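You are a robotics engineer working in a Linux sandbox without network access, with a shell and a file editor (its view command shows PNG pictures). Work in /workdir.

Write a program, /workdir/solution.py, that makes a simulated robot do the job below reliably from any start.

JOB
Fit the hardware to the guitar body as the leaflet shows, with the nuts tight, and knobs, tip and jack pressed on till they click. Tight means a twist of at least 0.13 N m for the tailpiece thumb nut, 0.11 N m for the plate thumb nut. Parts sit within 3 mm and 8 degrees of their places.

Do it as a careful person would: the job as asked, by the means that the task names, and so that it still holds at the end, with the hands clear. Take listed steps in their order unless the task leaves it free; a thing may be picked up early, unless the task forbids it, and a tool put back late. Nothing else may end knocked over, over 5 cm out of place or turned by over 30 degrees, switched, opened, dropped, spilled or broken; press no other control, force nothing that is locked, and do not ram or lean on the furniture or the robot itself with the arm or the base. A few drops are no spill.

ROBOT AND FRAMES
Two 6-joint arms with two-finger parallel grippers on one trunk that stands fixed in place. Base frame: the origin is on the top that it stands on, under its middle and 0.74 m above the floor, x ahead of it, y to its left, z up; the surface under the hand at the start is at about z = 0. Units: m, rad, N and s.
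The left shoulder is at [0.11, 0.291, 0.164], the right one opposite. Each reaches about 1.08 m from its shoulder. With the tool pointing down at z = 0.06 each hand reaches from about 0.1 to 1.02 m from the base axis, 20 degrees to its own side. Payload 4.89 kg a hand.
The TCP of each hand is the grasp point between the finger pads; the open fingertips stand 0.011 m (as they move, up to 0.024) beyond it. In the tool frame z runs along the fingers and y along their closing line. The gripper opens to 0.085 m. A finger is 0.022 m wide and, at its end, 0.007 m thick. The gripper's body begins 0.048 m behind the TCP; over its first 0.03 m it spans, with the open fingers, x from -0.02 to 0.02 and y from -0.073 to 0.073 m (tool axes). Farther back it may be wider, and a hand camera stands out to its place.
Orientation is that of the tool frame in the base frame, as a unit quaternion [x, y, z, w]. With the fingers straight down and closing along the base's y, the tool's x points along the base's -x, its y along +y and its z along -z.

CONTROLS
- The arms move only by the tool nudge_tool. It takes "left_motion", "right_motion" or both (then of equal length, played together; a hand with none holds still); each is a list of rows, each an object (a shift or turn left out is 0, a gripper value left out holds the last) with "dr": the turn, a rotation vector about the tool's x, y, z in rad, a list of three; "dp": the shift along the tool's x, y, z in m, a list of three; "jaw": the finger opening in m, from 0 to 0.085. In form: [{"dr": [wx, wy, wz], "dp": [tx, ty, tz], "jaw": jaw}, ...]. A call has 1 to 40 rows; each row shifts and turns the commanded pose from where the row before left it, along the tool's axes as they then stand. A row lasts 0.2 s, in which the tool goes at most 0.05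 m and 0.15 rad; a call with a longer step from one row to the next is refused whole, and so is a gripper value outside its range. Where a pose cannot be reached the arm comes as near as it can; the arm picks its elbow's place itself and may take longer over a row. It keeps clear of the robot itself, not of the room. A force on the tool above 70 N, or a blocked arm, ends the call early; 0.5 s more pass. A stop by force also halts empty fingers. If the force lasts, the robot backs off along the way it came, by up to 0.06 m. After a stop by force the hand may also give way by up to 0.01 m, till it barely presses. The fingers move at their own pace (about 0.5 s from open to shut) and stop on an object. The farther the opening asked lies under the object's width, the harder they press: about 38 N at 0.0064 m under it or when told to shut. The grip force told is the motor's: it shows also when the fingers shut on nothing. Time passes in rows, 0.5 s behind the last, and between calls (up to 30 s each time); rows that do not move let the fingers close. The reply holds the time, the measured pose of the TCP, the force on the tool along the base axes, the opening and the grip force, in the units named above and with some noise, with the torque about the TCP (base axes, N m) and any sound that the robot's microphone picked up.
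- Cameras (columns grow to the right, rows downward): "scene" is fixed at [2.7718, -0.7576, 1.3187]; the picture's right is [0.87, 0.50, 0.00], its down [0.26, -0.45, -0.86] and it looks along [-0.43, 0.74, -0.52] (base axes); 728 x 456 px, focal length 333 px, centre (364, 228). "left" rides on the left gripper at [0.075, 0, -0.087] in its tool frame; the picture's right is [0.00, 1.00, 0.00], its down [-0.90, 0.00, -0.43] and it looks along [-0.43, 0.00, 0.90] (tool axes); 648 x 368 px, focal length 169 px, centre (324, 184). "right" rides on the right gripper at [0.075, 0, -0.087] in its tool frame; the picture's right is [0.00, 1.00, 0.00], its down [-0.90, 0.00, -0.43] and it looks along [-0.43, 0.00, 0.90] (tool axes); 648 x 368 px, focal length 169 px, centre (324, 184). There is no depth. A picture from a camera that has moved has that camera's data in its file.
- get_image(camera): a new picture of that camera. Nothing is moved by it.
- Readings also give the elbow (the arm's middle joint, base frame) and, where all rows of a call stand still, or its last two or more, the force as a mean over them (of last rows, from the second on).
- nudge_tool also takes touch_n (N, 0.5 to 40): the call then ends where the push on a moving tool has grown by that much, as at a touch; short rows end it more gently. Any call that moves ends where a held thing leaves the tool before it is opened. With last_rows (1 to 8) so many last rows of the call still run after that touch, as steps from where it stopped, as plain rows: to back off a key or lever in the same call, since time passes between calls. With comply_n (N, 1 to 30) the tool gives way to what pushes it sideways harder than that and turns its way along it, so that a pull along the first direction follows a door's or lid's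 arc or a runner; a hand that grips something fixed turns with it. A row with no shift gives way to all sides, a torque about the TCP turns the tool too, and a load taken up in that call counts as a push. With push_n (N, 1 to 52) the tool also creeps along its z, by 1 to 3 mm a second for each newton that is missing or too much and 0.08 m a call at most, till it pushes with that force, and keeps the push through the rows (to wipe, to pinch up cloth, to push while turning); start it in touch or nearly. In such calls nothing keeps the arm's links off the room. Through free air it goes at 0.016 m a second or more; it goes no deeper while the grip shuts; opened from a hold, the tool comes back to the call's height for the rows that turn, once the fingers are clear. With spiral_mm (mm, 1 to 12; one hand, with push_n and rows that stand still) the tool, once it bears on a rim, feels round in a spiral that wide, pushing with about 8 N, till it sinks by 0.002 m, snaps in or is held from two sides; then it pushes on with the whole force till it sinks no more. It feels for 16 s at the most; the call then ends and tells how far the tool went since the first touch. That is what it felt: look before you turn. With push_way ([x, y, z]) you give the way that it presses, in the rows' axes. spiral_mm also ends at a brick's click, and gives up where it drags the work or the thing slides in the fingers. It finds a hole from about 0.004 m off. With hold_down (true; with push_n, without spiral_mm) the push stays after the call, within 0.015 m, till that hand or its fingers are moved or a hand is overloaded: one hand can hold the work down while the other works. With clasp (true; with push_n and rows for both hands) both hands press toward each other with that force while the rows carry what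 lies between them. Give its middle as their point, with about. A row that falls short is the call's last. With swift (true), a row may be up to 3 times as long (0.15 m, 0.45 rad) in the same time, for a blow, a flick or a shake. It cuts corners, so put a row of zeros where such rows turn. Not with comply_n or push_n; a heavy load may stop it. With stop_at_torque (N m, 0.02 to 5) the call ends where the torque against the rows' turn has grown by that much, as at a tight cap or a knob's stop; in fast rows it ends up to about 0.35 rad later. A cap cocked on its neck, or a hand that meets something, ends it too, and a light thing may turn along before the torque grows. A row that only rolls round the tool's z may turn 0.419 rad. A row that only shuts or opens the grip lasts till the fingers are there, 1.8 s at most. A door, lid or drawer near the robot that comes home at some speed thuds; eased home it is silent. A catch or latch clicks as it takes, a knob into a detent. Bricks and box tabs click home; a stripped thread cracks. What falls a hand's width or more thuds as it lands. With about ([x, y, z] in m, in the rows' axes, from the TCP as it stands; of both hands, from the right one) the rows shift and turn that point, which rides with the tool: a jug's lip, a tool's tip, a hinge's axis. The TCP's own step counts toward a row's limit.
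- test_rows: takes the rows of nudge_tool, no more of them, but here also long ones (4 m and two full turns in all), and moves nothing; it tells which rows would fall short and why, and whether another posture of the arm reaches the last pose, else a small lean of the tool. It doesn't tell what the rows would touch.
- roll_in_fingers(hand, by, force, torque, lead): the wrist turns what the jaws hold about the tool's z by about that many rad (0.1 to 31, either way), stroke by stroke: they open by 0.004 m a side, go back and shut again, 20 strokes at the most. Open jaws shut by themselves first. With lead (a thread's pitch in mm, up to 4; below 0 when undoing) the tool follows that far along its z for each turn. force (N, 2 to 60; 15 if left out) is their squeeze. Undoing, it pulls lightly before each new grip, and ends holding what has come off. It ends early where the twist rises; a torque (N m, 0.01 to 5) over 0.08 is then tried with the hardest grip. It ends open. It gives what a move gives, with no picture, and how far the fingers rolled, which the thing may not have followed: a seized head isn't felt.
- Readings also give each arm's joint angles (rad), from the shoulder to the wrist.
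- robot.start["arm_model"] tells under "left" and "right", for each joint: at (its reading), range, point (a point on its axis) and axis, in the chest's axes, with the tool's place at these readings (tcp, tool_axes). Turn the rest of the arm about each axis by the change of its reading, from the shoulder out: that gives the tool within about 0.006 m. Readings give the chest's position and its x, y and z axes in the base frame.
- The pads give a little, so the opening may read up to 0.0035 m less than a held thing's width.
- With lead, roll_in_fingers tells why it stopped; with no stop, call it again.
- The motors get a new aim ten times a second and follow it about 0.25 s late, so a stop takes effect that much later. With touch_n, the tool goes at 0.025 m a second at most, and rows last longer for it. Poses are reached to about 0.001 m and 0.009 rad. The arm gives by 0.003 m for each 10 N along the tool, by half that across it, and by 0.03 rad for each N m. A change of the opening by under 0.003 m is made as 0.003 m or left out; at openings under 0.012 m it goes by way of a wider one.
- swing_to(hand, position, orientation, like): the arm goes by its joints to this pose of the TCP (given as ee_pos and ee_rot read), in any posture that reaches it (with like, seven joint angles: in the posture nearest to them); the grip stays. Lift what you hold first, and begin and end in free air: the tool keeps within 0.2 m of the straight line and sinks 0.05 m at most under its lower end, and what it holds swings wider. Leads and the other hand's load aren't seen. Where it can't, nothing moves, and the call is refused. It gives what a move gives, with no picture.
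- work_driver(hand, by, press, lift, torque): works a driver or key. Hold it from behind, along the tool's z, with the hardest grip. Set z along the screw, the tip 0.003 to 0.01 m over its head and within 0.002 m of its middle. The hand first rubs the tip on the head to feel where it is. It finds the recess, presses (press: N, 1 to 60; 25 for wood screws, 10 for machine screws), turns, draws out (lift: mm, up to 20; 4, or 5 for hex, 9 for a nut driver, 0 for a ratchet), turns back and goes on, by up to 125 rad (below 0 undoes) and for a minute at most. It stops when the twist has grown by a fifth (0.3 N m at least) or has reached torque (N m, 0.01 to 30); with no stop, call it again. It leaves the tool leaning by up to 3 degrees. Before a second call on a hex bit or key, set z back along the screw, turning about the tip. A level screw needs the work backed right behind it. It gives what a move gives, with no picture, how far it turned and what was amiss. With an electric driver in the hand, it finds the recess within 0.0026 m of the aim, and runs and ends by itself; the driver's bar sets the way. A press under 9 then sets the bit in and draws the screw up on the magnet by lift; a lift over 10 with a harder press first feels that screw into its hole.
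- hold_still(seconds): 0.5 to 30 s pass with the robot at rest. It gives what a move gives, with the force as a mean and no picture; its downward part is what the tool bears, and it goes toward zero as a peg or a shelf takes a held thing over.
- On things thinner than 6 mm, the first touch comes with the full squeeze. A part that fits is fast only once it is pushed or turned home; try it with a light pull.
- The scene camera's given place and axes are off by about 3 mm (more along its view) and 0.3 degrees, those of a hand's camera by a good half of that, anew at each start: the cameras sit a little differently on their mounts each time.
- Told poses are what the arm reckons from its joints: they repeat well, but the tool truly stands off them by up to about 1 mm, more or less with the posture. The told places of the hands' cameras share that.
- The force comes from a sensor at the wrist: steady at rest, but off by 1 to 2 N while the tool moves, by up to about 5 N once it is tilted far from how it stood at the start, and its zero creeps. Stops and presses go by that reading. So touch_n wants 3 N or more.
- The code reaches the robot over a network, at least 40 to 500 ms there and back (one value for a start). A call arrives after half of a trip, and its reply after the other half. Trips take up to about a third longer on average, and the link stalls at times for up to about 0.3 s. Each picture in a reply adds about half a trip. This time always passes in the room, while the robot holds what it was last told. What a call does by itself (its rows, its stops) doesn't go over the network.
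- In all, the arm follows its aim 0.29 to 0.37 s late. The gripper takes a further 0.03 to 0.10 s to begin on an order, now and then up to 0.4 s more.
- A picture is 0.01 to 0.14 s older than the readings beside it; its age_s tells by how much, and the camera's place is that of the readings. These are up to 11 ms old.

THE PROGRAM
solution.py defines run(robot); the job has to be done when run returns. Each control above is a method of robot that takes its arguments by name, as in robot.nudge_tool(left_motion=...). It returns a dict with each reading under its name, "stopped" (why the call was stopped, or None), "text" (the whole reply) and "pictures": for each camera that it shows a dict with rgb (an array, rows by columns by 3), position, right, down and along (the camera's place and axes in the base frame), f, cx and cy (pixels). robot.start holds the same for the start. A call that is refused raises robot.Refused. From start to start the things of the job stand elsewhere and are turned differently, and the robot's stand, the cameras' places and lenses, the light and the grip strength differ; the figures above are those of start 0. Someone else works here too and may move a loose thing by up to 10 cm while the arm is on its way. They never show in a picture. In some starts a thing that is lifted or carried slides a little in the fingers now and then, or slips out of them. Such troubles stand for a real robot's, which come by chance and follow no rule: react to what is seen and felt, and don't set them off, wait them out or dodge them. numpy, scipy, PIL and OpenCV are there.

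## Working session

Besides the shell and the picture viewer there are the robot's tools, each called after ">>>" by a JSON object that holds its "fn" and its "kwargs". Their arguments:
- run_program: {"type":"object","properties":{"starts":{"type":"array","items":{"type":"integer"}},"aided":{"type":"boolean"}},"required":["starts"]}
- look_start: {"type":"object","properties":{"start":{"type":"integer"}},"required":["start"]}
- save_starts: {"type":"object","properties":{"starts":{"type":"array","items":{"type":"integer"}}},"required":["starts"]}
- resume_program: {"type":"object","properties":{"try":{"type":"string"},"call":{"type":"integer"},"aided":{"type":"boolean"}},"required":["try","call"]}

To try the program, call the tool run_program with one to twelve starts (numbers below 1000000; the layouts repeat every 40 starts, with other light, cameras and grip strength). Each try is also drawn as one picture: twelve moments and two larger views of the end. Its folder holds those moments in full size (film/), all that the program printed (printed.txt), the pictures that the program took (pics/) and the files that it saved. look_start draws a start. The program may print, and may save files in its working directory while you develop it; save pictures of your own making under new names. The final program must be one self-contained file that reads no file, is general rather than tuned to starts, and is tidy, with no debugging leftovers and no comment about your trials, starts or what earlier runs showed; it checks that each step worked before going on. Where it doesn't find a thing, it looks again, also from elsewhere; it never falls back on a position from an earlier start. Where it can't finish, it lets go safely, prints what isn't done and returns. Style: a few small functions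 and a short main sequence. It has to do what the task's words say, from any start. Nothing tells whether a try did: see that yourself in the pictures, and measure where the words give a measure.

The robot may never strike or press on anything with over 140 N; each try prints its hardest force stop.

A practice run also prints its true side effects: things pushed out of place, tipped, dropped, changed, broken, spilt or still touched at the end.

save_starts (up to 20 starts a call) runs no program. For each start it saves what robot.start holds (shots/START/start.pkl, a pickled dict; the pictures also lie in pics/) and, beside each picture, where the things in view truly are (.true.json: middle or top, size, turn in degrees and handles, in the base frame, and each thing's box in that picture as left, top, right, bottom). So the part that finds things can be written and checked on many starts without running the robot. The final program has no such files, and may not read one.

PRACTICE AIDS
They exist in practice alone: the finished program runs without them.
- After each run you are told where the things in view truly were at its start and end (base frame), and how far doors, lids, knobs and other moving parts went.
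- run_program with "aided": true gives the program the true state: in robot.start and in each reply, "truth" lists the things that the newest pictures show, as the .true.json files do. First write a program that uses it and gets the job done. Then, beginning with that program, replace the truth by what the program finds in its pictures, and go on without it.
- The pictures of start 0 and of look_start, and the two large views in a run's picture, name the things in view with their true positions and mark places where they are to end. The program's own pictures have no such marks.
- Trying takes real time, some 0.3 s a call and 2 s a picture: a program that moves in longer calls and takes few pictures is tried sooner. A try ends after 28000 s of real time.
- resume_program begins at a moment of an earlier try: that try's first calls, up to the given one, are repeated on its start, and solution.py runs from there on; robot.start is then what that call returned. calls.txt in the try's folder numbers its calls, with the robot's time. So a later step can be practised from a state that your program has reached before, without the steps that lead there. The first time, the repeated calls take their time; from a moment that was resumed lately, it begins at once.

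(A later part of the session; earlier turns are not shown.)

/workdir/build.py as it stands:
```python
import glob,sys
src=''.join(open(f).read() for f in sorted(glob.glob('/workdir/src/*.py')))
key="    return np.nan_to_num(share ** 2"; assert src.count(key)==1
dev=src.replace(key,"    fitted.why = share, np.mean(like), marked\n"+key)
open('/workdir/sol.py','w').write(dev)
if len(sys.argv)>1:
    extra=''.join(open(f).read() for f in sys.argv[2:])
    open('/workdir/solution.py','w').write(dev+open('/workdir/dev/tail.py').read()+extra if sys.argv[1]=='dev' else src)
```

```bash
cd /workdir && cp -r src src_036 && python3 build.py final && wc -l solution.py && ls
```

```text
1627 solution.py
__pycache__
build.py
dev
devlib.py
mlib.py
pics
runs
shots
sol.py
solution.py
src
src_028
src_029
src_030
src_031
src_032
src_033
src_034
src_035
src_036
start0
vlib.py
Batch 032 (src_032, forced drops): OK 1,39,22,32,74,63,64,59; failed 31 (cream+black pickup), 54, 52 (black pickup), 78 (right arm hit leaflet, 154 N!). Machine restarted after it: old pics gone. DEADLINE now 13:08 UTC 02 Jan
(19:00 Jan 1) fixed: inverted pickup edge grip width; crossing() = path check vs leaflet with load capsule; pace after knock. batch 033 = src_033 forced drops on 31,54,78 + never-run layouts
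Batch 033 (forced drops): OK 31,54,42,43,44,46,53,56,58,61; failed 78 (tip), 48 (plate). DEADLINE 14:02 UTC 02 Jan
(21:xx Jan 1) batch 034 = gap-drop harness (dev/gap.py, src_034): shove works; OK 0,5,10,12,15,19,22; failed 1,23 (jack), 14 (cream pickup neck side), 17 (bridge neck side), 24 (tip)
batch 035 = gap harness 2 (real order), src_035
```

```bash
cd /workdir && cp solution.py final_036.py && python3 -c "import solution; print('ok')"
```

```text
ok
```

>>> {"fn": "run_program", "kwargs": {"starts": [66,67,68,69,75,77,122,83,84,86,88,91], "aided": false}}

```text
start 66: the program ran to its end; ended at 2828 s after 966 calls; force stops 0; side effects: none; picture: runs/036_start66/film.png
truly, at the start (base frame, m): bare guitar body middle [0.555, 0.269, 0.034], turned 91.0 degrees; cream pickup middle [0.729, -0.025, 0.023], turned 102.0 degrees; pickup ring middle [0.541, -0.042, 0.013], turned 178.0 degrees; black pickup middle [0.621, -0.111, 0.023], turned 154.0 degrees; pickup ring middle [0.379, -0.015, 0.01], turned 79.0 degrees; guitar bridge middle [0.557, -0.167, 0.016], turned 9.0 degrees; tailpiece middle [0.419, -0.154, 0.016], turned -91.0 degrees; control plate middle [0.57, 0.558, 0.024], turned 180.0 degrees; bridge collar middle [0.628, 0.641, 0.013], turned -53.0 degrees; bridge collar middle [0.71, 0.584, 0.013], turned 16.0 degrees; tailpiece thumb nut middle [0.541, 0.598, 0.015], turned -97.0 degrees; tailpiece thumb nut middle [0.59, 0.602, 0.015], turned 99.0 degrees; barrel jack middle [0.397, 0.724, 0.011], turned -88.0 degrees; plate thumb nut middle [0.59, 0.644, 0.014], turned -17.0 degrees; plate thumb nut middle [0.717, 0.703, 0.014], turned -8.0 degrees; guitar knob middle [0.541, 0.638, 0.018], turned 6.0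 degrees
truly, at the end (base frame, m): bare guitar body middle [0.554, 0.271, 0.034], turned 91.0 degrees; cream pickup middle [0.555, 0.21, 0.042], turned 91.0 degrees; pickup ring middle [0.553, 0.294, 0.048], turned 91.0 degrees; black pickup middle [0.554, 0.295, 0.042], turned 91.0 degrees; pickup ring middle [0.555, 0.21, 0.048], turned 91.0 degrees; guitar bridge middle [0.554, 0.342, 0.059], turned -89.0 degrees; tailpiece middle [0.551, 0.392, 0.053], turned -89.0 degrees; control plate middle [0.455, 0.371, 0.048], turned 91.0 degrees; tailpiece thumb nut middle [0.593, 0.393, 0.065], turned -166.0 degrees; tailpiece thumb nut middle [0.511, 0.391, 0.065], turned 91.0 degrees; barrel jack middle [0.626, 0.448, 0.043], turned -66.0 degrees; plate thumb nut middle [0.454, 0.446, 0.051], turned -4.0 degrees; guitar knob middle [0.455, 0.383, 0.058], turned 98.0 degrees; guitar knob middle [0.455, 0.351, 0.058], turned -179.0 degrees; guitar knob middle [0.454, 0.415, 0.058], turned -178.0 degrees
Trying again: a part slipped from the fingers.
Trying again: the fingers did not close on a part.
Trying again: the fingers did not close on a part.
Trying again: the fingers did not close on a part.
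Trying again: a part did not come up with the fingers.
Trying again: a part slipped from the fingers.
All parts are fitted and checked.

start 67: the program ran to its end; ended at 2887 s after 1053 calls; force stops 0; side effects: none; picture: runs/036_start67/film.png
truly, at the start (base frame, m): bare guitar body middle [0.568, 0.22, 0.034], turned 90.0 degrees; cream pickup middle [0.749, -0.08, 0.021], turned -23.0 degrees; pickup ring middle [0.538, -0.162, 0.013], turned 22.0 degrees; black pickup middle [0.626, -0.084, 0.023], turned -179.0 degrees; pickup ring middle [0.417, -0.078, 0.013], turned 24.0 degrees; guitar bridge middle [0.676, -0.1, 0.016], turned -6.0 degrees; tailpiece middle [0.433, -0.202, 0.016], turned 5.0 degrees; control plate middle [0.57, 0.508, 0.024], turned 180.0 degrees; bridge collar middle [0.663, 0.553, 0.013], turned 28.0 degrees; tailpiece thumb nut middle [0.626, 0.556, 0.015], turned -63.0 degrees; tailpiece thumb nut middle [0.539, 0.562, 0.015], turned -120.0 degrees; barrel jack middle [0.397, 0.617, 0.011], turned -18.0 degrees; plate thumb nut middle [0.576, 0.556, 0.014], turned 105.0 degrees; plate thumb nut middle [0.614, 0.651, 0.014], turned -24.0 degrees; guitar knob middle [0.51, 0.626, 0.018], turned 48.0 degrees; guitar knob middle [0.689, 0.63, 0.018], turned -149.0 degrees
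truly, at the end (base frame, m): bare guitar body middle [0.559, 0.214, 0.034], turned 91.0 degrees; cream pickup middle [0.562, 0.153, 0.042], turned -89.0 degrees; pickup ring middle [0.56, 0.238, 0.048], turned -89.0 degrees; black pickup middle [0.56, 0.239, 0.042], turned 91.0 degrees; pickup ring middle [0.562, 0.153, 0.048], turned -89.0 degrees; guitar bridge middle [0.557, 0.285, 0.059], turned -89.0 degrees; tailpiece middle [0.557, 0.335, 0.053], turned -89.0 degrees; control plate middle [0.46, 0.312, 0.048], turned 91.0 degrees; tailpiece thumb nut middle [0.515, 0.334, 0.065], turned -32.0 degrees; tailpiece thumb nut middle [0.597, 0.336, 0.065], turned -121.0 degrees; barrel jack middle [0.63, 0.392, 0.042], turned -36.0 degrees; plate thumb nut middle [0.458, 0.389, 0.051], turned -15.0 degrees; guitar knob middle [0.459, 0.356, 0.058], turned 140.0 degrees; guitar knob middle [0.46, 0.292, 0.058], turned -61.0 degrees; guitar knob middle [0.46, 0.324, 0.058], turned -144.0 degrees
Trying again: the fingers did not close on a part.
Trying again: a part did not come up with the fingers.
Trying again: a part slipped from the fingers.
Trying again: the fingers did not close on a part.
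Trying again: the fingers did not close on a part.
Trying again: a part slipped from the fingers.
Trying again: a part did not come up with the fingers.
All parts are fitted and checked.

start 68: the program ran to its end; ended at 2366 s after 889 calls; force stops 0; side effects: none; picture: runs/036_start68/film.png
truly, at the start (base frame, m): bare guitar body middle [0.597, 0.178, 0.034], turned 90.0 degrees; cream pickup middle [0.703, -0.177, 0.023], turned 66.0 degrees; pickup ring middle [0.532, -0.139, 0.013], turned -176.0 degrees; black pickup middle [0.62, -0.133, 0.023], turned -176.0 degrees; pickup ring middle [0.353, -0.11, 0.004], turned -2.0 degrees; guitar bridge middle [0.703, -0.255, 0.016], turned 112.0 degrees; tailpiece middle [0.482, -0.271, 0.016], turned -85.0 degrees; control plate middle [0.571, 0.459, 0.024], turned 179.0 degrees; bridge collar middle [0.727, 0.551, 0.013], turned -128.0 degrees; bridge collar middle [0.685, 0.554, 0.013], turned 21.0 degrees; tailpiece thumb nut middle [0.689, 0.479, 0.015], turned 130.0 degrees; tailpiece thumb nut middle [0.653, 0.579, 0.015], turned 89.0 degrees; barrel jack middle [0.402, 0.624, 0.011], turned -81.0 degrees; plate thumb nut middle [0.588, 0.543, 0.014], turned -4.0 degrees; plate thumb nut middle [0.6, 0.58, 0.014], turned 89.0 degrees; guitar knob middle [0.546, 0.523, 0.018], turned 89.0 degrees
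truly, at the end (base frame, m): bare guitar body middle [0.595, 0.179, 0.034], turned 90.0 degrees; cream pickup middle [0.595, 0.117, 0.042], turned 90.0 degrees; pickup ring middle [0.596, 0.202, 0.048], turned 90.0 degrees; black pickup middle [0.596, 0.203, 0.042], turned 90.0 degrees; pickup ring middle [0.595, 0.117, 0.048], turned -90.0 degrees; guitar bridge middle [0.595, 0.249, 0.059], turned 90.0 degrees; tailpiece middle [0.596, 0.299, 0.053], turned -90.0 degrees; control plate middle [0.499, 0.28, 0.048], turned 89.0 degrees; tailpiece thumb nut middle [0.636, 0.3, 0.065], turned 120.0 degrees; tailpiece thumb nut middle [0.554, 0.3, 0.065], turned 84.0 degrees; barrel jack middle [0.671, 0.354, 0.042], turned -69.0 degrees; guitar knob middle [0.499, 0.292, 0.058], turned 178.0 degrees; guitar knob middle [0.498, 0.26, 0.058], turned 179.0 degrees; guitar knob middle [0.499, 0.324, 0.058], turned 48.0 degrees; green band t-shirt middle [0.417, -0.442, 0.043], its own corners (two of the hem, then the upper outer ends) [[0.312, -0.401, 0.002], [0.345, -0.42, 0.002], [0.317, -0.484, 0.034], [0.315, -0.468, 0.005]], the middle of its top edge [0.492, -0.461, 0.061], 14% lying open
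All parts are fitted and checked.

start 69: the program ran to its end; ended at 2894 s after 923 calls; force stops 0; side effects: none; picture: runs/036_start69/film.png
truly, at the start (base frame, m): bare guitar body middle [0.632, 0.217, 0.034], turned 91.0 degrees; cream pickup middle [0.75, -0.089, 0.023], turned 180.0 degrees; pickup ring middle [0.584, -0.089, 0.013], turned 180.0 degrees; black pickup middle [0.672, -0.089, 0.023], turned 180.0 degrees; pickup ring middle [0.476, -0.093, 0.013], turned 93.0 degrees; guitar bridge middle [0.769, -0.21, 0.016], turned 24.0 degrees; tailpiece middle [0.606, -0.206, 0.016], turned 8.0 degrees; control plate middle [0.62, 0.508, 0.024], turned 180.0 degrees; bridge collar middle [0.673, 0.649, 0.013], turned 3.0 degrees; tailpiece thumb nut middle [0.638, 0.627, 0.015], turned 63.0 degrees; tailpiece thumb nut middle [0.729, 0.65, 0.015], turned -136.0 degrees; barrel jack middle [0.479, 0.656, 0.02], turned 110.0 degrees; plate thumb nut middle [0.71, 0.554, 0.014], turned -154.0 degrees; plate thumb nut middle [0.747, 0.51, 0.014], turned 113.0 degrees; guitar knob middle [0.594, 0.572, 0.018], turned 90.0 degrees; guitar knob middle [0.769, 0.571, 0.018], turned 58.0 degrees
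truly, at the end (base frame, m): bare guitar body middle [0.63, 0.216, 0.034], turned 91.0 degrees; cream pickup middle [0.632, 0.155, 0.042], turned 91.0 degrees; pickup ring middle [0.633, 0.155, 0.048], turned 91.0 degrees; black pickup middle [0.631, 0.24, 0.042], turned 91.0 degrees; pickup ring middle [0.631, 0.239, 0.048], turned 91.0 degrees; guitar bridge middle [0.629, 0.286, 0.059], turned -89.0 degrees; tailpiece middle [0.629, 0.336, 0.053], turned -89.0 degrees; control plate middle [0.532, 0.316, 0.048], turned 90.0 degrees; tailpiece thumb nut middle [0.67, 0.337, 0.065], turned 60.0 degrees; tailpiece thumb nut middle [0.588, 0.336, 0.065], turned 147.0 degrees; guitar knob middle [0.532, 0.296, 0.058], turned -179.0 degrees; guitar knob middle [0.532, 0.36, 0.058], turned 151.0 degrees; guitar knob middle [0.532, 0.328, 0.058], turned 68.0 degrees
All parts are fitted and checked.

start 75: the program ran to its end; ended at 2611 s after 951 calls; force stops 0; side effects: none; picture: runs/036_start75/film.png
truly, at the start (base frame, m): bare guitar body middle [0.619, 0.269, 0.034], turned 92.0 degrees; cream pickup middle [0.788, -0.081, 0.023], turned 83.0 degrees; pickup ring middle [0.584, -0.039, 0.013], turned 180.0 degrees; black pickup middle [0.672, -0.039, 0.023], turned 180.0 degrees; pickup ring middle [0.498, -0.039, 0.013], turned 180.0 degrees; guitar bridge middle [0.679, -0.132, 0.016], turned 122.0 degrees; tailpiece middle [0.546, -0.172, 0.015], turned 42.0 degrees; control plate middle [0.62, 0.558, 0.024], turned 180.0 degrees; tailpiece thumb nut middle [0.736, 0.59, 0.015], turned 148.0 degrees; tailpiece thumb nut middle [0.544, 0.699, 0.015], turned -53.0 degrees; barrel jack middle [0.469, 0.712, 0.02], turned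 149.0 degrees; plate thumb nut middle [0.662, 0.6, 0.014], turned 175.0 degrees; guitar knob middle [0.594, 0.622, 0.018], turned 90.0 degrees; guitar knob middle [0.594, 0.68, 0.018], turned 90.0 degrees; guitar knob middle [0.541, 0.622, 0.018], turned 90.0 degrees; green band t-shirt middle [0.461, -0.344, 0.046], its own corners (two of the hem, then the upper outer ends) [[0.363, -0.301, 0.002], [0.395, -0.32, 0.001], [0.365, -0.384, 0.03], [0.365, -0.369, 0.004]], the middle of its top edge [0.52, -0.365, 0.079], 13% lying open
truly, at the end (base frame, m): bare guitar body middle [0.613, 0.265, 0.034], turned 93.0 degrees; cream pickup middle [0.616, 0.205, 0.042], turned 93.0 degrees; pickup ring middle [0.616, 0.204, 0.048], turned 93.0 degrees; black pickup middle [0.613, 0.289, 0.042], turned 93.0 degrees; pickup ring middle [0.614, 0.288, 0.048], turned 93.0 degrees; guitar bridge middle [0.609, 0.336, 0.059], turned 93.0 degrees; tailpiece middle [0.606, 0.386, 0.053], turned 93.0 degrees; control plate middle [0.511, 0.361, 0.048], turned 93.0 degrees; tailpiece thumb nut middle [0.566, 0.384, 0.065], turned 154.0 degrees; tailpiece thumb nut middle [0.648, 0.388, 0.065], turned -127.0 degrees; barrel jack middle [0.679, 0.444, 0.042], turned 71.0 degrees; guitar knob middle [0.51, 0.373, 0.058], turned -177.0 degrees; guitar knob middle [0.512, 0.341, 0.058], turned -178.0 degrees; guitar knob middle [0.509, 0.405, 0.058], turned -177.0 degrees
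Trying again: the fingers did not close on a part.
Trying again: the barrel jack did not go onto its seat.
All parts are fitted and checked.

start 77: the program ran to its end; ended at 3198 s after 1126 calls; force stops 0; side effects: none; picture: runs/036_start77/film.png
truly, at the start (base frame, m): bare guitar body middle [0.579, 0.324, 0.034], turned 90.0 degrees; cream pickup middle [0.7, 0.011, 0.023], turned 180.0 degrees; pickup ring middle [0.534, 0.011, 0.013], turned 180.0 degrees; black pickup middle [0.622, 0.011, 0.023], turned 180.0 degrees; pickup ring middle [0.448, 0.011, 0.013], turned 180.0 degrees; guitar bridge middle [0.647, -0.119, 0.016], turned 148.0 degrees; tailpiece middle [0.403, -0.088, 0.015], turned -85.0 degrees; control plate middle [0.57, 0.608, 0.024], turned 180.0 degrees; bridge collar middle [0.54, 0.656, 0.013], turned -125.0 degrees; bridge collar middle [0.715, 0.615, 0.013], turned 47.0 degrees; tailpiece thumb nut middle [0.509, 0.71, 0.015], turned -169.0 degrees; tailpiece thumb nut middle [0.657, 0.71, 0.015], turned 68.0 degrees; barrel jack middle [0.425, 0.748, 0.02], turned -57.0 degrees; plate thumb nut middle [0.561, 0.725, 0.014], turned 167.0 degrees; plate thumb nut middle [0.681, 0.611, 0.014], turned -146.0 degrees; guitar knob middle [0.723, 0.751, 0.018], turned -67.0 degrees
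truly, at the end (base frame, m): bare guitar body middle [0.579, 0.322, 0.034], turned 90.0 degrees; cream pickup middle [0.579, 0.261, 0.042], turned 90.0 degrees; pickup ring middle [0.58, 0.26, 0.048], turned 90.0 degrees; black pickup middle [0.579, 0.347, 0.042], turned 90.0 degrees; pickup ring middle [0.58, 0.346, 0.048], turned 90.0 degrees; guitar bridge middle [0.579, 0.393, 0.059], turned 89.0 degrees; tailpiece middle [0.58, 0.443, 0.053], turned -90.0 degrees; control plate middle [0.482, 0.424, 0.048], turned 90.0 degrees; tailpiece thumb nut middle [0.539, 0.444, 0.065], turned -177.0 degrees; tailpiece thumb nut middle [0.621, 0.443, 0.065], turned 61.0 degrees; barrel jack middle [0.655, 0.498, 0.043], turned -116.0 degrees; guitar knob middle [0.482, 0.404, 0.058], turned -47.0 degrees; guitar knob middle [0.483, 0.468, 0.058], turned -97.0 degrees; guitar knob middle [0.483, 0.436, 0.058], turned 180.0 degrees
Trying again: a part slipped from the fingers.
Trying again: a part slipped from the fingers.
All parts are fitted and checked.

start 122: the program ran to its end; ended at 2676 s after 968 calls; force stops 0; side effects: none; picture: runs/036_start122/film.png
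truly, at the start (base frame, m): bare guitar body middle [0.557, 0.274, 0.034], turned 91.0 degrees; cream pickup middle [0.74, -0.018, 0.022], turned 158.0 degrees; pickup ring middle [0.534, -0.039, 0.013], turned -180.0 degrees; black pickup middle [0.622, -0.039, 0.023], turned 180.0 degrees; pickup ring middle [0.423, -0.045, 0.013], turned -70.0 degrees; guitar bridge middle [0.634, -0.179, 0.014], turned 64.0 degrees; tailpiece middle [0.519, -0.165, 0.016], turned -101.0 degrees; control plate middle [0.57, 0.558, 0.024], turned 180.0 degrees; bridge collar middle [0.577, 0.616, 0.013], turned 80.0 degrees; bridge collar middle [0.683, 0.703, 0.013], turned -77.0 degrees; tailpiece thumb nut middle [0.667, 0.666, 0.015], turned 70.0 degrees; tailpiece thumb nut middle [0.717, 0.627, 0.015], turned 168.0 degrees; barrel jack middle [0.453, 0.706, 0.02], turned 91.0 degrees; plate thumb nut middle [0.614, 0.649, 0.014], turned 99.0 degrees; plate thumb nut middle [0.694, 0.568, 0.014], turned 155.0 degrees; guitar knob middle [0.633, 0.611, 0.018], turned 3.0 degrees
truly, at the end (base frame, m): bare guitar body middle [0.558, 0.274, 0.034], turned 90.0 degrees; cream pickup middle [0.558, 0.212, 0.042], turned 90.0 degrees; pickup ring middle [0.558, 0.213, 0.048], turned 91.0 degrees; black pickup middle [0.558, 0.298, 0.042], turned 90.0 degrees; pickup ring middle [0.558, 0.298, 0.048], turned -90.0 degrees; guitar bridge middle [0.558, 0.345, 0.059], turned 90.0 degrees; tailpiece middle [0.557, 0.395, 0.053], turned -90.0 degrees; control plate middle [0.461, 0.374, 0.048], turned 90.0 degrees; tailpiece thumb nut middle [0.516, 0.395, 0.065], turned 61.0 degrees; tailpiece thumb nut middle [0.598, 0.395, 0.065], turned 161.0 degrees; barrel jack middle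 [0.632, 0.451, 0.042], turned 1.0 degrees; guitar knob middle [0.461, 0.386, 0.058], turned 97.0 degrees; guitar knob middle [0.461, 0.354, 0.058], turned 35.0 degrees; guitar knob middle [0.461, 0.418, 0.058], turned 179.0 degrees
Trying again: the fingers did not close on a part.
All parts are fitted and checked.

start 83: the program ran to its end; ended at 2409 s after 876 calls; force stops 0; side effects: none; picture: runs/036_start83/film.png
truly, at the start (base frame, m): bare guitar body middle [0.618, 0.225, 0.034], turned 91.0 degrees; cream pickup middle [0.781, -0.108, 0.023], turned -104.0 degrees; pickup ring middle [0.584, -0.089, 0.013], turned 180.0 degrees; black pickup middle [0.672, -0.107, 0.023], turned -111.0 degrees; pickup ring middle [0.486, -0.069, 0.013], turned 70.0 degrees; guitar bridge middle [0.754, -0.049, 0.016], turned -86.0 degrees; tailpiece middle [0.548, -0.221, 0.015], turned -45.0 degrees; control plate middle [0.62, 0.508, 0.024], turned 180.0 degrees; tailpiece thumb nut middle [0.687, 0.556, 0.015], turned -74.0 degrees; tailpiece thumb nut middle [0.7, 0.63, 0.015], turned 90.0 degrees; barrel jack middle [0.773, 0.489, 0.02], turned 54.0 degrees; plate thumb nut middle [0.584, 0.559, 0.014], turned 9.0 degrees; plate thumb nut middle [0.627, 0.608, 0.014], turned -123.0 degrees; guitar knob middle [0.778, 0.54, 0.018], turned 94.0 degrees; guitar knob middle [0.579, 0.63, 0.018], turned 30.0 degrees; guitar knob middle [0.541, 0.572, 0.018], turned 90.0 degrees
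truly, at the end (base frame, m): bare guitar body middle [0.614, 0.224, 0.034], turned 91.0 degrees; cream pickup middle [0.616, 0.163, 0.042], turned -88.0 degrees; pickup ring middle [0.616, 0.162, 0.048], turned 91.0 degrees; black pickup middle [0.614, 0.248, 0.042], turned -89.0 degrees; pickup ring middle [0.615, 0.247, 0.048], turned 91.0 degrees; guitar bridge middle [0.613, 0.294, 0.059], turned -89.0 degrees; tailpiece middle [0.612, 0.344, 0.053], turned -89.0 degrees; control plate middle [0.515, 0.323, 0.048], turned 91.0 degrees; tailpiece thumb nut middle [0.652, 0.346, 0.065], turned -75.0 degrees; tailpiece thumb nut middle [0.57, 0.344, 0.065], turned 37.0 degrees; barrel jack middle [0.685, 0.402, 0.042], turned 70.0 degrees; guitar knob middle [0.513, 0.367, 0.058], turned -174.0 degrees; guitar knob middle [0.515, 0.303, 0.058], turned 121.0 degrees; guitar knob middle [0.514, 0.335, 0.058], turned -179.0 degrees
truly, parts that move: brown mailer right front ear turns from 90 (shut) to 0 (open) degrees: -0 at the start, -0 to -0 on the way, -0 at the end; brown mailer right outer wall turns from 90 (shut) to 0 (open) degrees: 0 at the start, 0 to 0 on the way, 0 at the end; brown mailer right inner wall turns from 90 (shut) to 0 (open) degrees: 0 at the start, 0 to 0 on the way, 0 at the end; brown mailer front wall turns from 90 (shut) to 0 (open) degrees: 0 at the start, 0 to 0 on the way, 0 at the end; brown mailer left front ear turns from 90 (shut) to 0 (open) degrees: -0 at the start, -0 to -0 on the way, -0 at the end
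Trying again: a part slipped from the fingers.
Trying again: the fingers did not close on a part.
All parts are fitted and checked.

start 84: the program ran to its end; ended at 3124 s after 1003 calls; force stops 0; side effects: none; picture: runs/036_start84/film.png
truly, at the start (base frame, m): bare guitar body middle [0.639, 0.228, 0.034], turned 89.0 degrees; cream pickup middle [0.779, -0.088, 0.023], turned 111.0 degrees; pickup ring middle [0.584, -0.089, 0.013], turned -180.0 degrees; black pickup middle [0.668, -0.118, 0.023], turned -119.0 degrees; pickup ring middle [0.449, -0.094, 0.012], turned -12.0 degrees; guitar bridge middle [0.796, -0.216, 0.014], turned 32.0 degrees; tailpiece middle [0.55, -0.188, 0.016], turned 90.0 degrees; control plate middle [0.62, 0.508, 0.024], turned -180.0 degrees; tailpiece thumb nut middle [0.686, 0.599, 0.015], turned 23.0 degrees; tailpiece thumb nut middle [0.741, 0.522, 0.015], turned 171.0 degrees; barrel jack middle [0.471, 0.588, 0.02], turned 42.0 degrees; plate thumb nut middle [0.647, 0.572, 0.014], turned 90.0 degrees; plate thumb nut middle [0.647, 0.63, 0.014], turned 90.0 degrees; guitar knob middle [0.542, 0.608, 0.018], turned 8.0 degrees; guitar knob middle [0.582, 0.607, 0.018], turned -90.0 degrees; guitar knob middle [0.541, 0.552, 0.018], turned 107.0 degrees
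truly, at the end (base frame, m): bare guitar body middle [0.63, 0.228, 0.034], turned 88.0 degrees; cream pickup middle [0.627, 0.167, 0.042], turned 88.0 degrees; pickup ring middle [0.63, 0.252, 0.048], turned 88.0 degrees; black pickup middle [0.63, 0.253, 0.042], turned -92.0 degrees; pickup ring middle [0.627, 0.167, 0.048], turned -92.0 degrees; guitar bridge middle [0.631, 0.299, 0.059], turned 88.0 degrees; tailpiece middle [0.633, 0.349, 0.053], turned 88.0 degrees; control plate middle [0.535, 0.333, 0.048], turned 88.0 degrees; tailpiece thumb nut middle [0.675, 0.348, 0.065], turned 11.0 degrees; tailpiece thumb nut middle [0.593, 0.351, 0.065], turned 158.0 degrees; barrel jack middle [0.71, 0.402, 0.042], turned 66.0 degrees; plate thumb nut middle [0.534, 0.256, 0.051], turned 161.0 degrees; guitar knob middle [0.536, 0.345, 0.058], turned 107.0 degrees; guitar knob middle [0.535, 0.313, 0.058], turned -1.0 degrees; guitar knob middle [0.537, 0.376, 0.058], turned -164.0 degrees
Trying again: a part slipped from the fingers.
Trying again: a part slipped from the fingers.
All parts are fitted and checked.

start 86: the program ran to its end; ended at 3432 s after 1048 calls; force stops 1, the hardest at 70 N; side effects: none; picture: runs/036_start86/film.png
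truly, at the start (base frame, m): bare guitar body middle [0.631, 0.218, 0.034], turned 88.0 degrees; cream pickup middle [0.772, -0.131, 0.023], turned 89.0 degrees; pickup ring middle [0.584, -0.089, 0.013], turned -180.0 degrees; black pickup middle [0.672, -0.089, 0.023], turned -180.0 degrees; pickup ring middle [0.449, -0.092, 0.012], turned 168.0 degrees; guitar bridge middle [0.753, -0.23, 0.014], turned 115.0 degrees; tailpiece middle [0.65, -0.199, 0.016], turned -172.0 degrees; control plate middle [0.62, 0.508, 0.024], turned -180.0 degrees; tailpiece thumb nut middle [0.776, 0.523, 0.015], turned -5.0 degrees; tailpiece thumb nut middle [0.738, 0.505, 0.015], turned -30.0 degrees; barrel jack middle [0.507, 0.593, 0.02], turned -49.0 degrees; plate thumb nut middle [0.647, 0.605, 0.014], turned -73.0 degrees; plate thumb nut middle [0.686, 0.583, 0.014], turned -7.0 degrees; guitar knob middle [0.594, 0.572, 0.018], turned 90.0 degrees; guitar knob middle [0.699, 0.621, 0.018], turned -82.0 degrees; guitar knob middle [0.589, 0.623, 0.018], turned 179.0 degrees
truly, at the end (base frame, m): bare guitar body middle [0.628, 0.217, 0.034], turned 88.0 degrees; cream pickup middle [0.627, 0.156, 0.042], turned 88.0 degrees; pickup ring middle [0.63, 0.24, 0.048], turned 88.0 degrees; black pickup middle [0.629, 0.241, 0.042], turned 88.0 degrees; pickup ring middle [0.627, 0.156, 0.048], turned 88.0 degrees; guitar bridge middle [0.631, 0.287, 0.059], turned 88.0 degrees; tailpiece middle [0.632, 0.337, 0.053], turned 89.0 degrees; control plate middle [0.534, 0.321, 0.048], turned 88.0 degrees; tailpiece thumb nut middle [0.59, 0.339, 0.065], turned -43.0 degrees; tailpiece thumb nut middle [0.672, 0.336, 0.065], turned -30.0 degrees; barrel jack middle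 [0.708, 0.39, 0.042], turned -52.0 degrees; guitar knob middle [0.536, 0.364, 0.058], turned 178.0 degrees; guitar knob middle [0.534, 0.301, 0.058], turned 10.0 degrees; guitar knob middle [0.535, 0.333, 0.058], turned -92.0 degrees
truly, parts that move: brown mailer right outer wall turns from 90 (shut) to 0 (open) degrees: 0 at the start, 0 to 0 on the way, 0 at the end; brown mailer right inner wall turns from 90 (shut) to 0 (open) degrees: 0 at the start, 0 to 0 on the way, 0 at the end; brown mailer front wall turns from 90 (shut) to 0 (open) degrees: 0 at the start, 0 to 0 on the way, 0 at the end; brown mailer left front ear turns from 90 (shut) to 0 (open) degrees: -0 at the start, -0 to -0 on the way, -0 at the end; brown mailer left outer wall turns from 90 (shut) to 0 (open) degrees: 0 at the start, 0 to 0 on the way, 0 at the end
Trying again: the fingers did not close on a part.
All parts are fitted and checked.

start 88: the program ran to its end; ended at 2540 s after 883 calls; force stops 0; side effects: none; picture: runs/036_start88/film.png
truly, at the start (base frame, m): bare guitar body middle [0.562, 0.268, 0.034], turned 90.0 degrees; cream pickup middle [0.723, -0.062, 0.023], turned -140.0 degrees; pickup ring middle [0.534, -0.039, 0.013], turned -180.0 degrees; black pickup middle [0.622, -0.039, 0.023], turned 180.0 degrees; pickup ring middle [0.415, -0.038, 0.013], turned 69.0 degrees; guitar bridge middle [0.615, -0.161, 0.016], turned -72.0 degrees; tailpiece middle [0.5, -0.138, 0.016], turned 90.0 degrees; control plate middle [0.582, 0.559, 0.024], turned 3.0 degrees; bridge collar middle [0.703, 0.622, 0.013], turned 90.0 degrees; bridge collar middle [0.703, 0.68, 0.013], turned 90.0 degrees; tailpiece thumb nut middle [0.657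, 0.612, 0.015], turned 137.0 degrees; tailpiece thumb nut middle [0.65, 0.68, 0.015], turned 90.0 degrees; barrel jack middle [0.497, 0.709, 0.02], turned -131.0 degrees; plate thumb nut middle [0.693, 0.556, 0.014], turned 48.0 degrees; plate thumb nut middle [0.605, 0.626, 0.014], turned -93.0 degrees; guitar knob middle [0.593, 0.671, 0.018], turned 34.0 degrees
truly, at the end (base frame, m): bare guitar body middle [0.561, 0.265, 0.034], turned 90.0 degrees; cream pickup middle [0.56, 0.205, 0.042], turned 90.0 degrees; pickup ring middle [0.561, 0.206, 0.048], turned 90.0 degrees; black pickup middle [0.561, 0.29, 0.042], turned 90.0 degrees; pickup ring middle [0.56, 0.289, 0.048], turned 90.0 degrees; guitar bridge middle [0.561, 0.336, 0.059], turned -90.0 degrees; tailpiece middle [0.56, 0.386, 0.053], turned 90.0 degrees; control plate middle [0.463, 0.366, 0.048], turned 90.0 degrees; tailpiece thumb nut middle [0.519, 0.386, 0.065], turned 137.0 degrees; tailpiece thumb nut middle [0.601, 0.386, 0.065], turned 79.0 degrees; barrel jack middle [0.635, 0.441, 0.042], turned -67.0 degrees; guitar knob middle [0.463, 0.378, 0.058], turned 124.0 degrees; guitar knob middle [0.463, 0.346, 0.058], turned 179.0 degrees
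truly, parts that move: brown mailer front wall turns from 90 (shut) to 0 (open) degrees: 0 at the start, 0 to 0 on the way, 0 at the end
All parts are fitted and checked.

start 91: the program ran to its end; ended at 2642 s after 981 calls; force stops 0; side effects: none; picture: runs/036_start91/film.png
truly, at the start (base frame, m): bare guitar body middle [0.602, 0.225, 0.034], turned 89.0 degrees; cream pickup middle [0.727, -0.203, 0.023], turned -138.0 degrees; pickup ring middle [0.589, -0.1, 0.013], turned -179.0 degrees; black pickup middle [0.677, -0.098, 0.023], turned -179.0 degrees; pickup ring middle [0.436, -0.075, 0.01], turned 75.0 degrees; guitar bridge middle [0.596, -0.222, 0.016], turned -172.0 degrees; tailpiece middle [0.464, -0.203, 0.016], turned 109.0 degrees; control plate middle [0.624, 0.507, 0.024], turned -179.0 degrees; tailpiece thumb nut middle [0.777, 0.534, 0.015], turned -19.0 degrees; tailpiece thumb nut middle [0.724, 0.61, 0.015], turned 19.0 degrees; barrel jack middle [0.496, 0.592, 0.02], turned 3.0 degrees; plate thumb nut middle [0.667, 0.578, 0.014], turned -50.0 degrees; plate thumb nut middle [0.654, 0.613, 0.014], turned 127.0 degrees; guitar knob middle [0.599, 0.555, 0.018], turned 153.0 degrees; guitar knob middle [0.596, 0.629, 0.018], turned 91.0 degrees; guitar knob middle [0.544, 0.57, 0.018], turned 91.0 degrees
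truly, at the end (base frame, m): bare guitar body middle [0.6, 0.224, 0.034], turned 90.0 degrees; cream pickup middle [0.6, 0.163, 0.042], turned -90.0 degrees; pickup ring middle [0.599, 0.248, 0.048], turned 90.0 degrees; black pickup middle [0.6, 0.248, 0.042], turned 90.0 degrees; pickup ring middle [0.6, 0.163, 0.048], turned 90.0 degrees; guitar bridge middle [0.599, 0.295, 0.059], turned 91.0 degrees; tailpiece middle [0.6, 0.345, 0.053], turned 90.0 degrees; control plate middle [0.502, 0.325, 0.048], turned 90.0 degrees; tailpiece thumb nut middle [0.559, 0.345, 0.065], turned -72.0 degrees; tailpiece thumb nut middle [0.641, 0.345, 0.065], turned 12.0 degrees; barrel jack middle [0.674, 0.4, 0.042], turned 4.0 degrees; plate thumb nut middle [0.502, 0.401, 0.051], turned -159.0 degrees; guitar knob middle [0.502, 0.305, 0.058], turned -112.0 degrees; guitar knob middle [0.502, 0.337, 0.058], turned -179.0 degrees; guitar knob middle [0.502, 0.369, 0.058], turned -179.0 degrees
Trying again: a part slipped from the fingers.
Trying again: a part slipped from the fingers.
Trying again: the control plate is no longer where it was seen.
Trying again: the control plate is no longer where it was seen.
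Trying again: the control plate is no longer where it was seen.
All parts are fitted and checked.
```

```bash
cd /workdir; ls runs/036_start66 runs/036_start66/film; cat runs/036_start66/printed.txt; cmp solution.py final_036.py
```

```text
runs/036_start66:
calls.txt
film
film.png
pics
printed.txt
solution.py

runs/036_start66/film:
00_0s.png
01_59s.png
02_122s.png
03_235s.png
04_379s.png
05_596s.png
06_874s.png
07_1087s.png
08_1385s.png
09_1852s.png
10_2355s.png
11_2828s.png
Trying again: a part slipped from the fingers.
Trying again: the fingers did not close on a part.
Trying again: the fingers did not close on a part.
Trying again: the fingers did not close on a part.
Trying again: a part did not come up with the fingers.
Trying again: a part slipped from the fingers.
All parts are fitted and checked.
```

View /workdir/runs/036_start66/film.png

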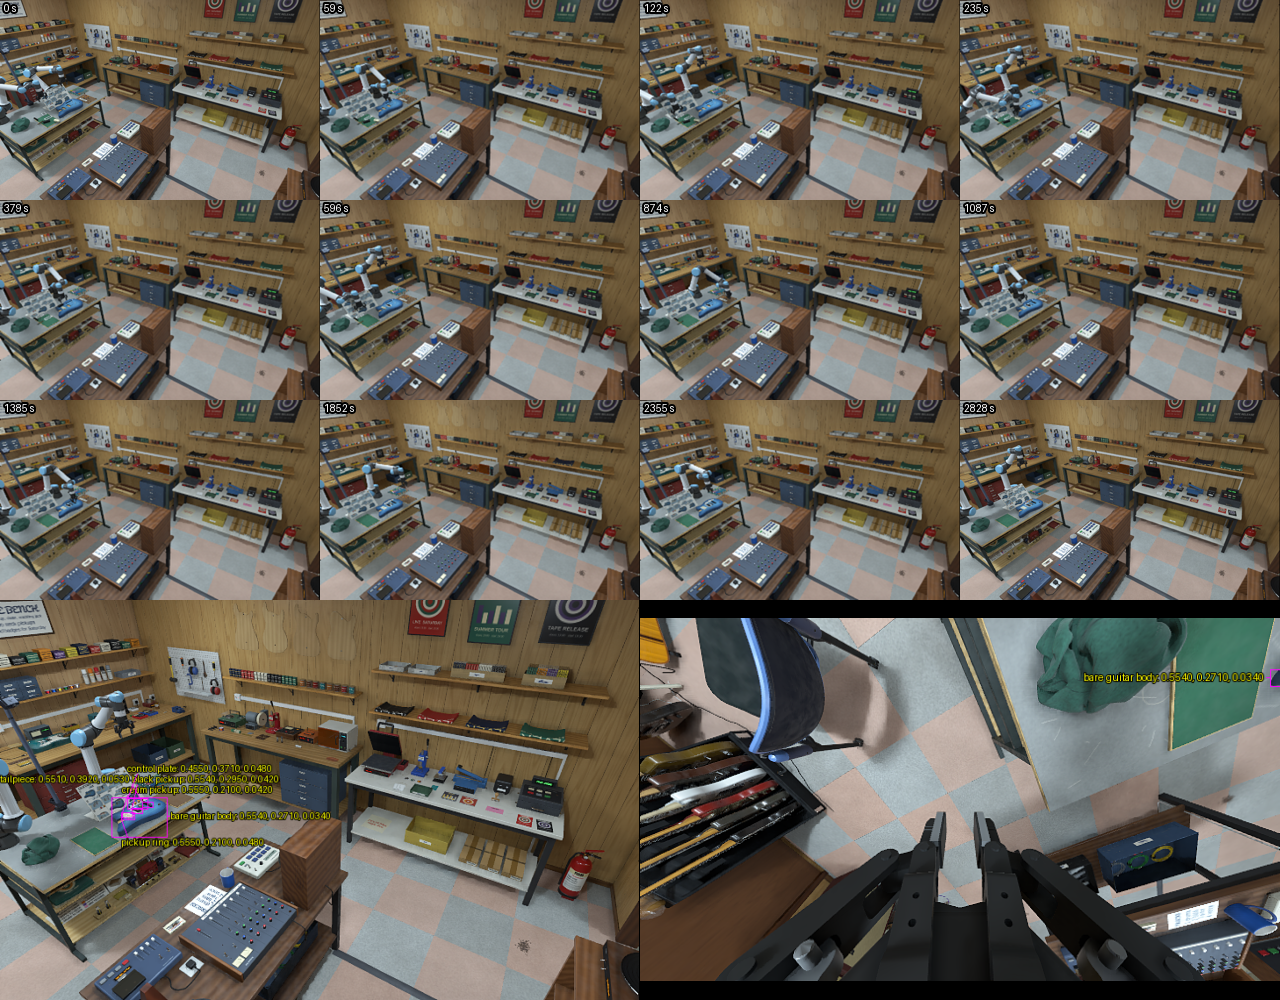

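```bash
cd /workdir && ls runs/036_start66/pics | wc -l; ls runs/036_start66/pics | tail -40; tail -60 runs/036_start66/calls.txt | cut -c1-170; df -h /workdir | tail -1
```

```text
440
908_left.json
908_left.png
910_left.json
910_left.png
912_left.json
912_left.png
914_left.json
914_left.png
916_left.json
916_left.png
922_left.json
922_left.png
933_left.json
933_left.png
938_left.json
938_left.png
946_left.json
946_left.png
951_left.json
951_left.png
953_left.json
953_left.png
955_left.json
955_left.png
957_left.json
957_left.png
959_left.json
959_left.png
965_left.json
965_left.png
977_left.json
977_left.png
982_left.json
982_left.png
989_left.json
989_left.png
994_left.json
994_left.png
999_left.json
999_left.png
907 2684.8 s nudge_tool
908 2688.1 s nudge_tool
909 2688.3 s get_image
910 2691.6 s nudge_tool
911 2696.8 s nudge_tool
912 2697.8 s nudge_tool
913 2701.1 s nudge_tool
914 2701.3 s get_image
915 2704.7 s nudge_tool
916 2710.0 s nudge_tool
917 2712.5 s nudge_tool
918 2714.9 s nudge_tool
919 2716.0 s nudge_tool
920 2719.3 s nudge_tool
921 2719.5 s get_image
922 2722.8 s nudge_tool
923 2728.4 s nudge_tool
924 2729.5 s nudge_tool
925 2732.8 s nudge_tool
926 2733.0 s get_image
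927 2735.0 s nudge_tool
928 2740.6 s nudge_tool
929 2741.7 s nudge_tool
930 2743.3 s nudge_tool
931 2743.5 s get_image
932 2745.1 s nudge_tool
933 2750.8 s nudge_tool
934 2751.9 s nudge_tool
935 2753.2 s nudge_tool
936 2753.3 s get_image
937 2755.4 s nudge_tool
938 2761.1 s nudge_tool
939 2762.2 s nudge_tool
940 2763.9 s nudge_tool
941 2769.4 s nudge_tool
942 2770.4 s nudge_tool
943 2771.9 s nudge_tool
944 2772.1 s get_image
945 2774.1 s nudge_tool
946 2779.8 s nudge_tool
947 2780.8 s nudge_tool
948 2782.5 s nudge_tool
949 2788.0 s nudge_tool
950 2789.1 s nudge_tool
951 2790.8 s nudge_tool
952 2791.0 s get_image
953 2793.0 s nudge_tool
954 2798.6 s nudge_tool
955 2799.7 s nudge_tool
956 2802.5 s nudge_tool
957 2802.7 s get_image
958 2809.0 s nudge_tool
959 2810.7 s nudge_tool
960 2812.1 s nudge_tool
961 2816.6 s nudge_tool
962 2818.1 s nudge_tool
963 2820.3 s nudge_tool
964 2824.2 s nudge_tool
965 2824.4 s get_image
966 2828.2 s nudge_tool
/dev/vda        252G  5.6G   76G   7% /
```

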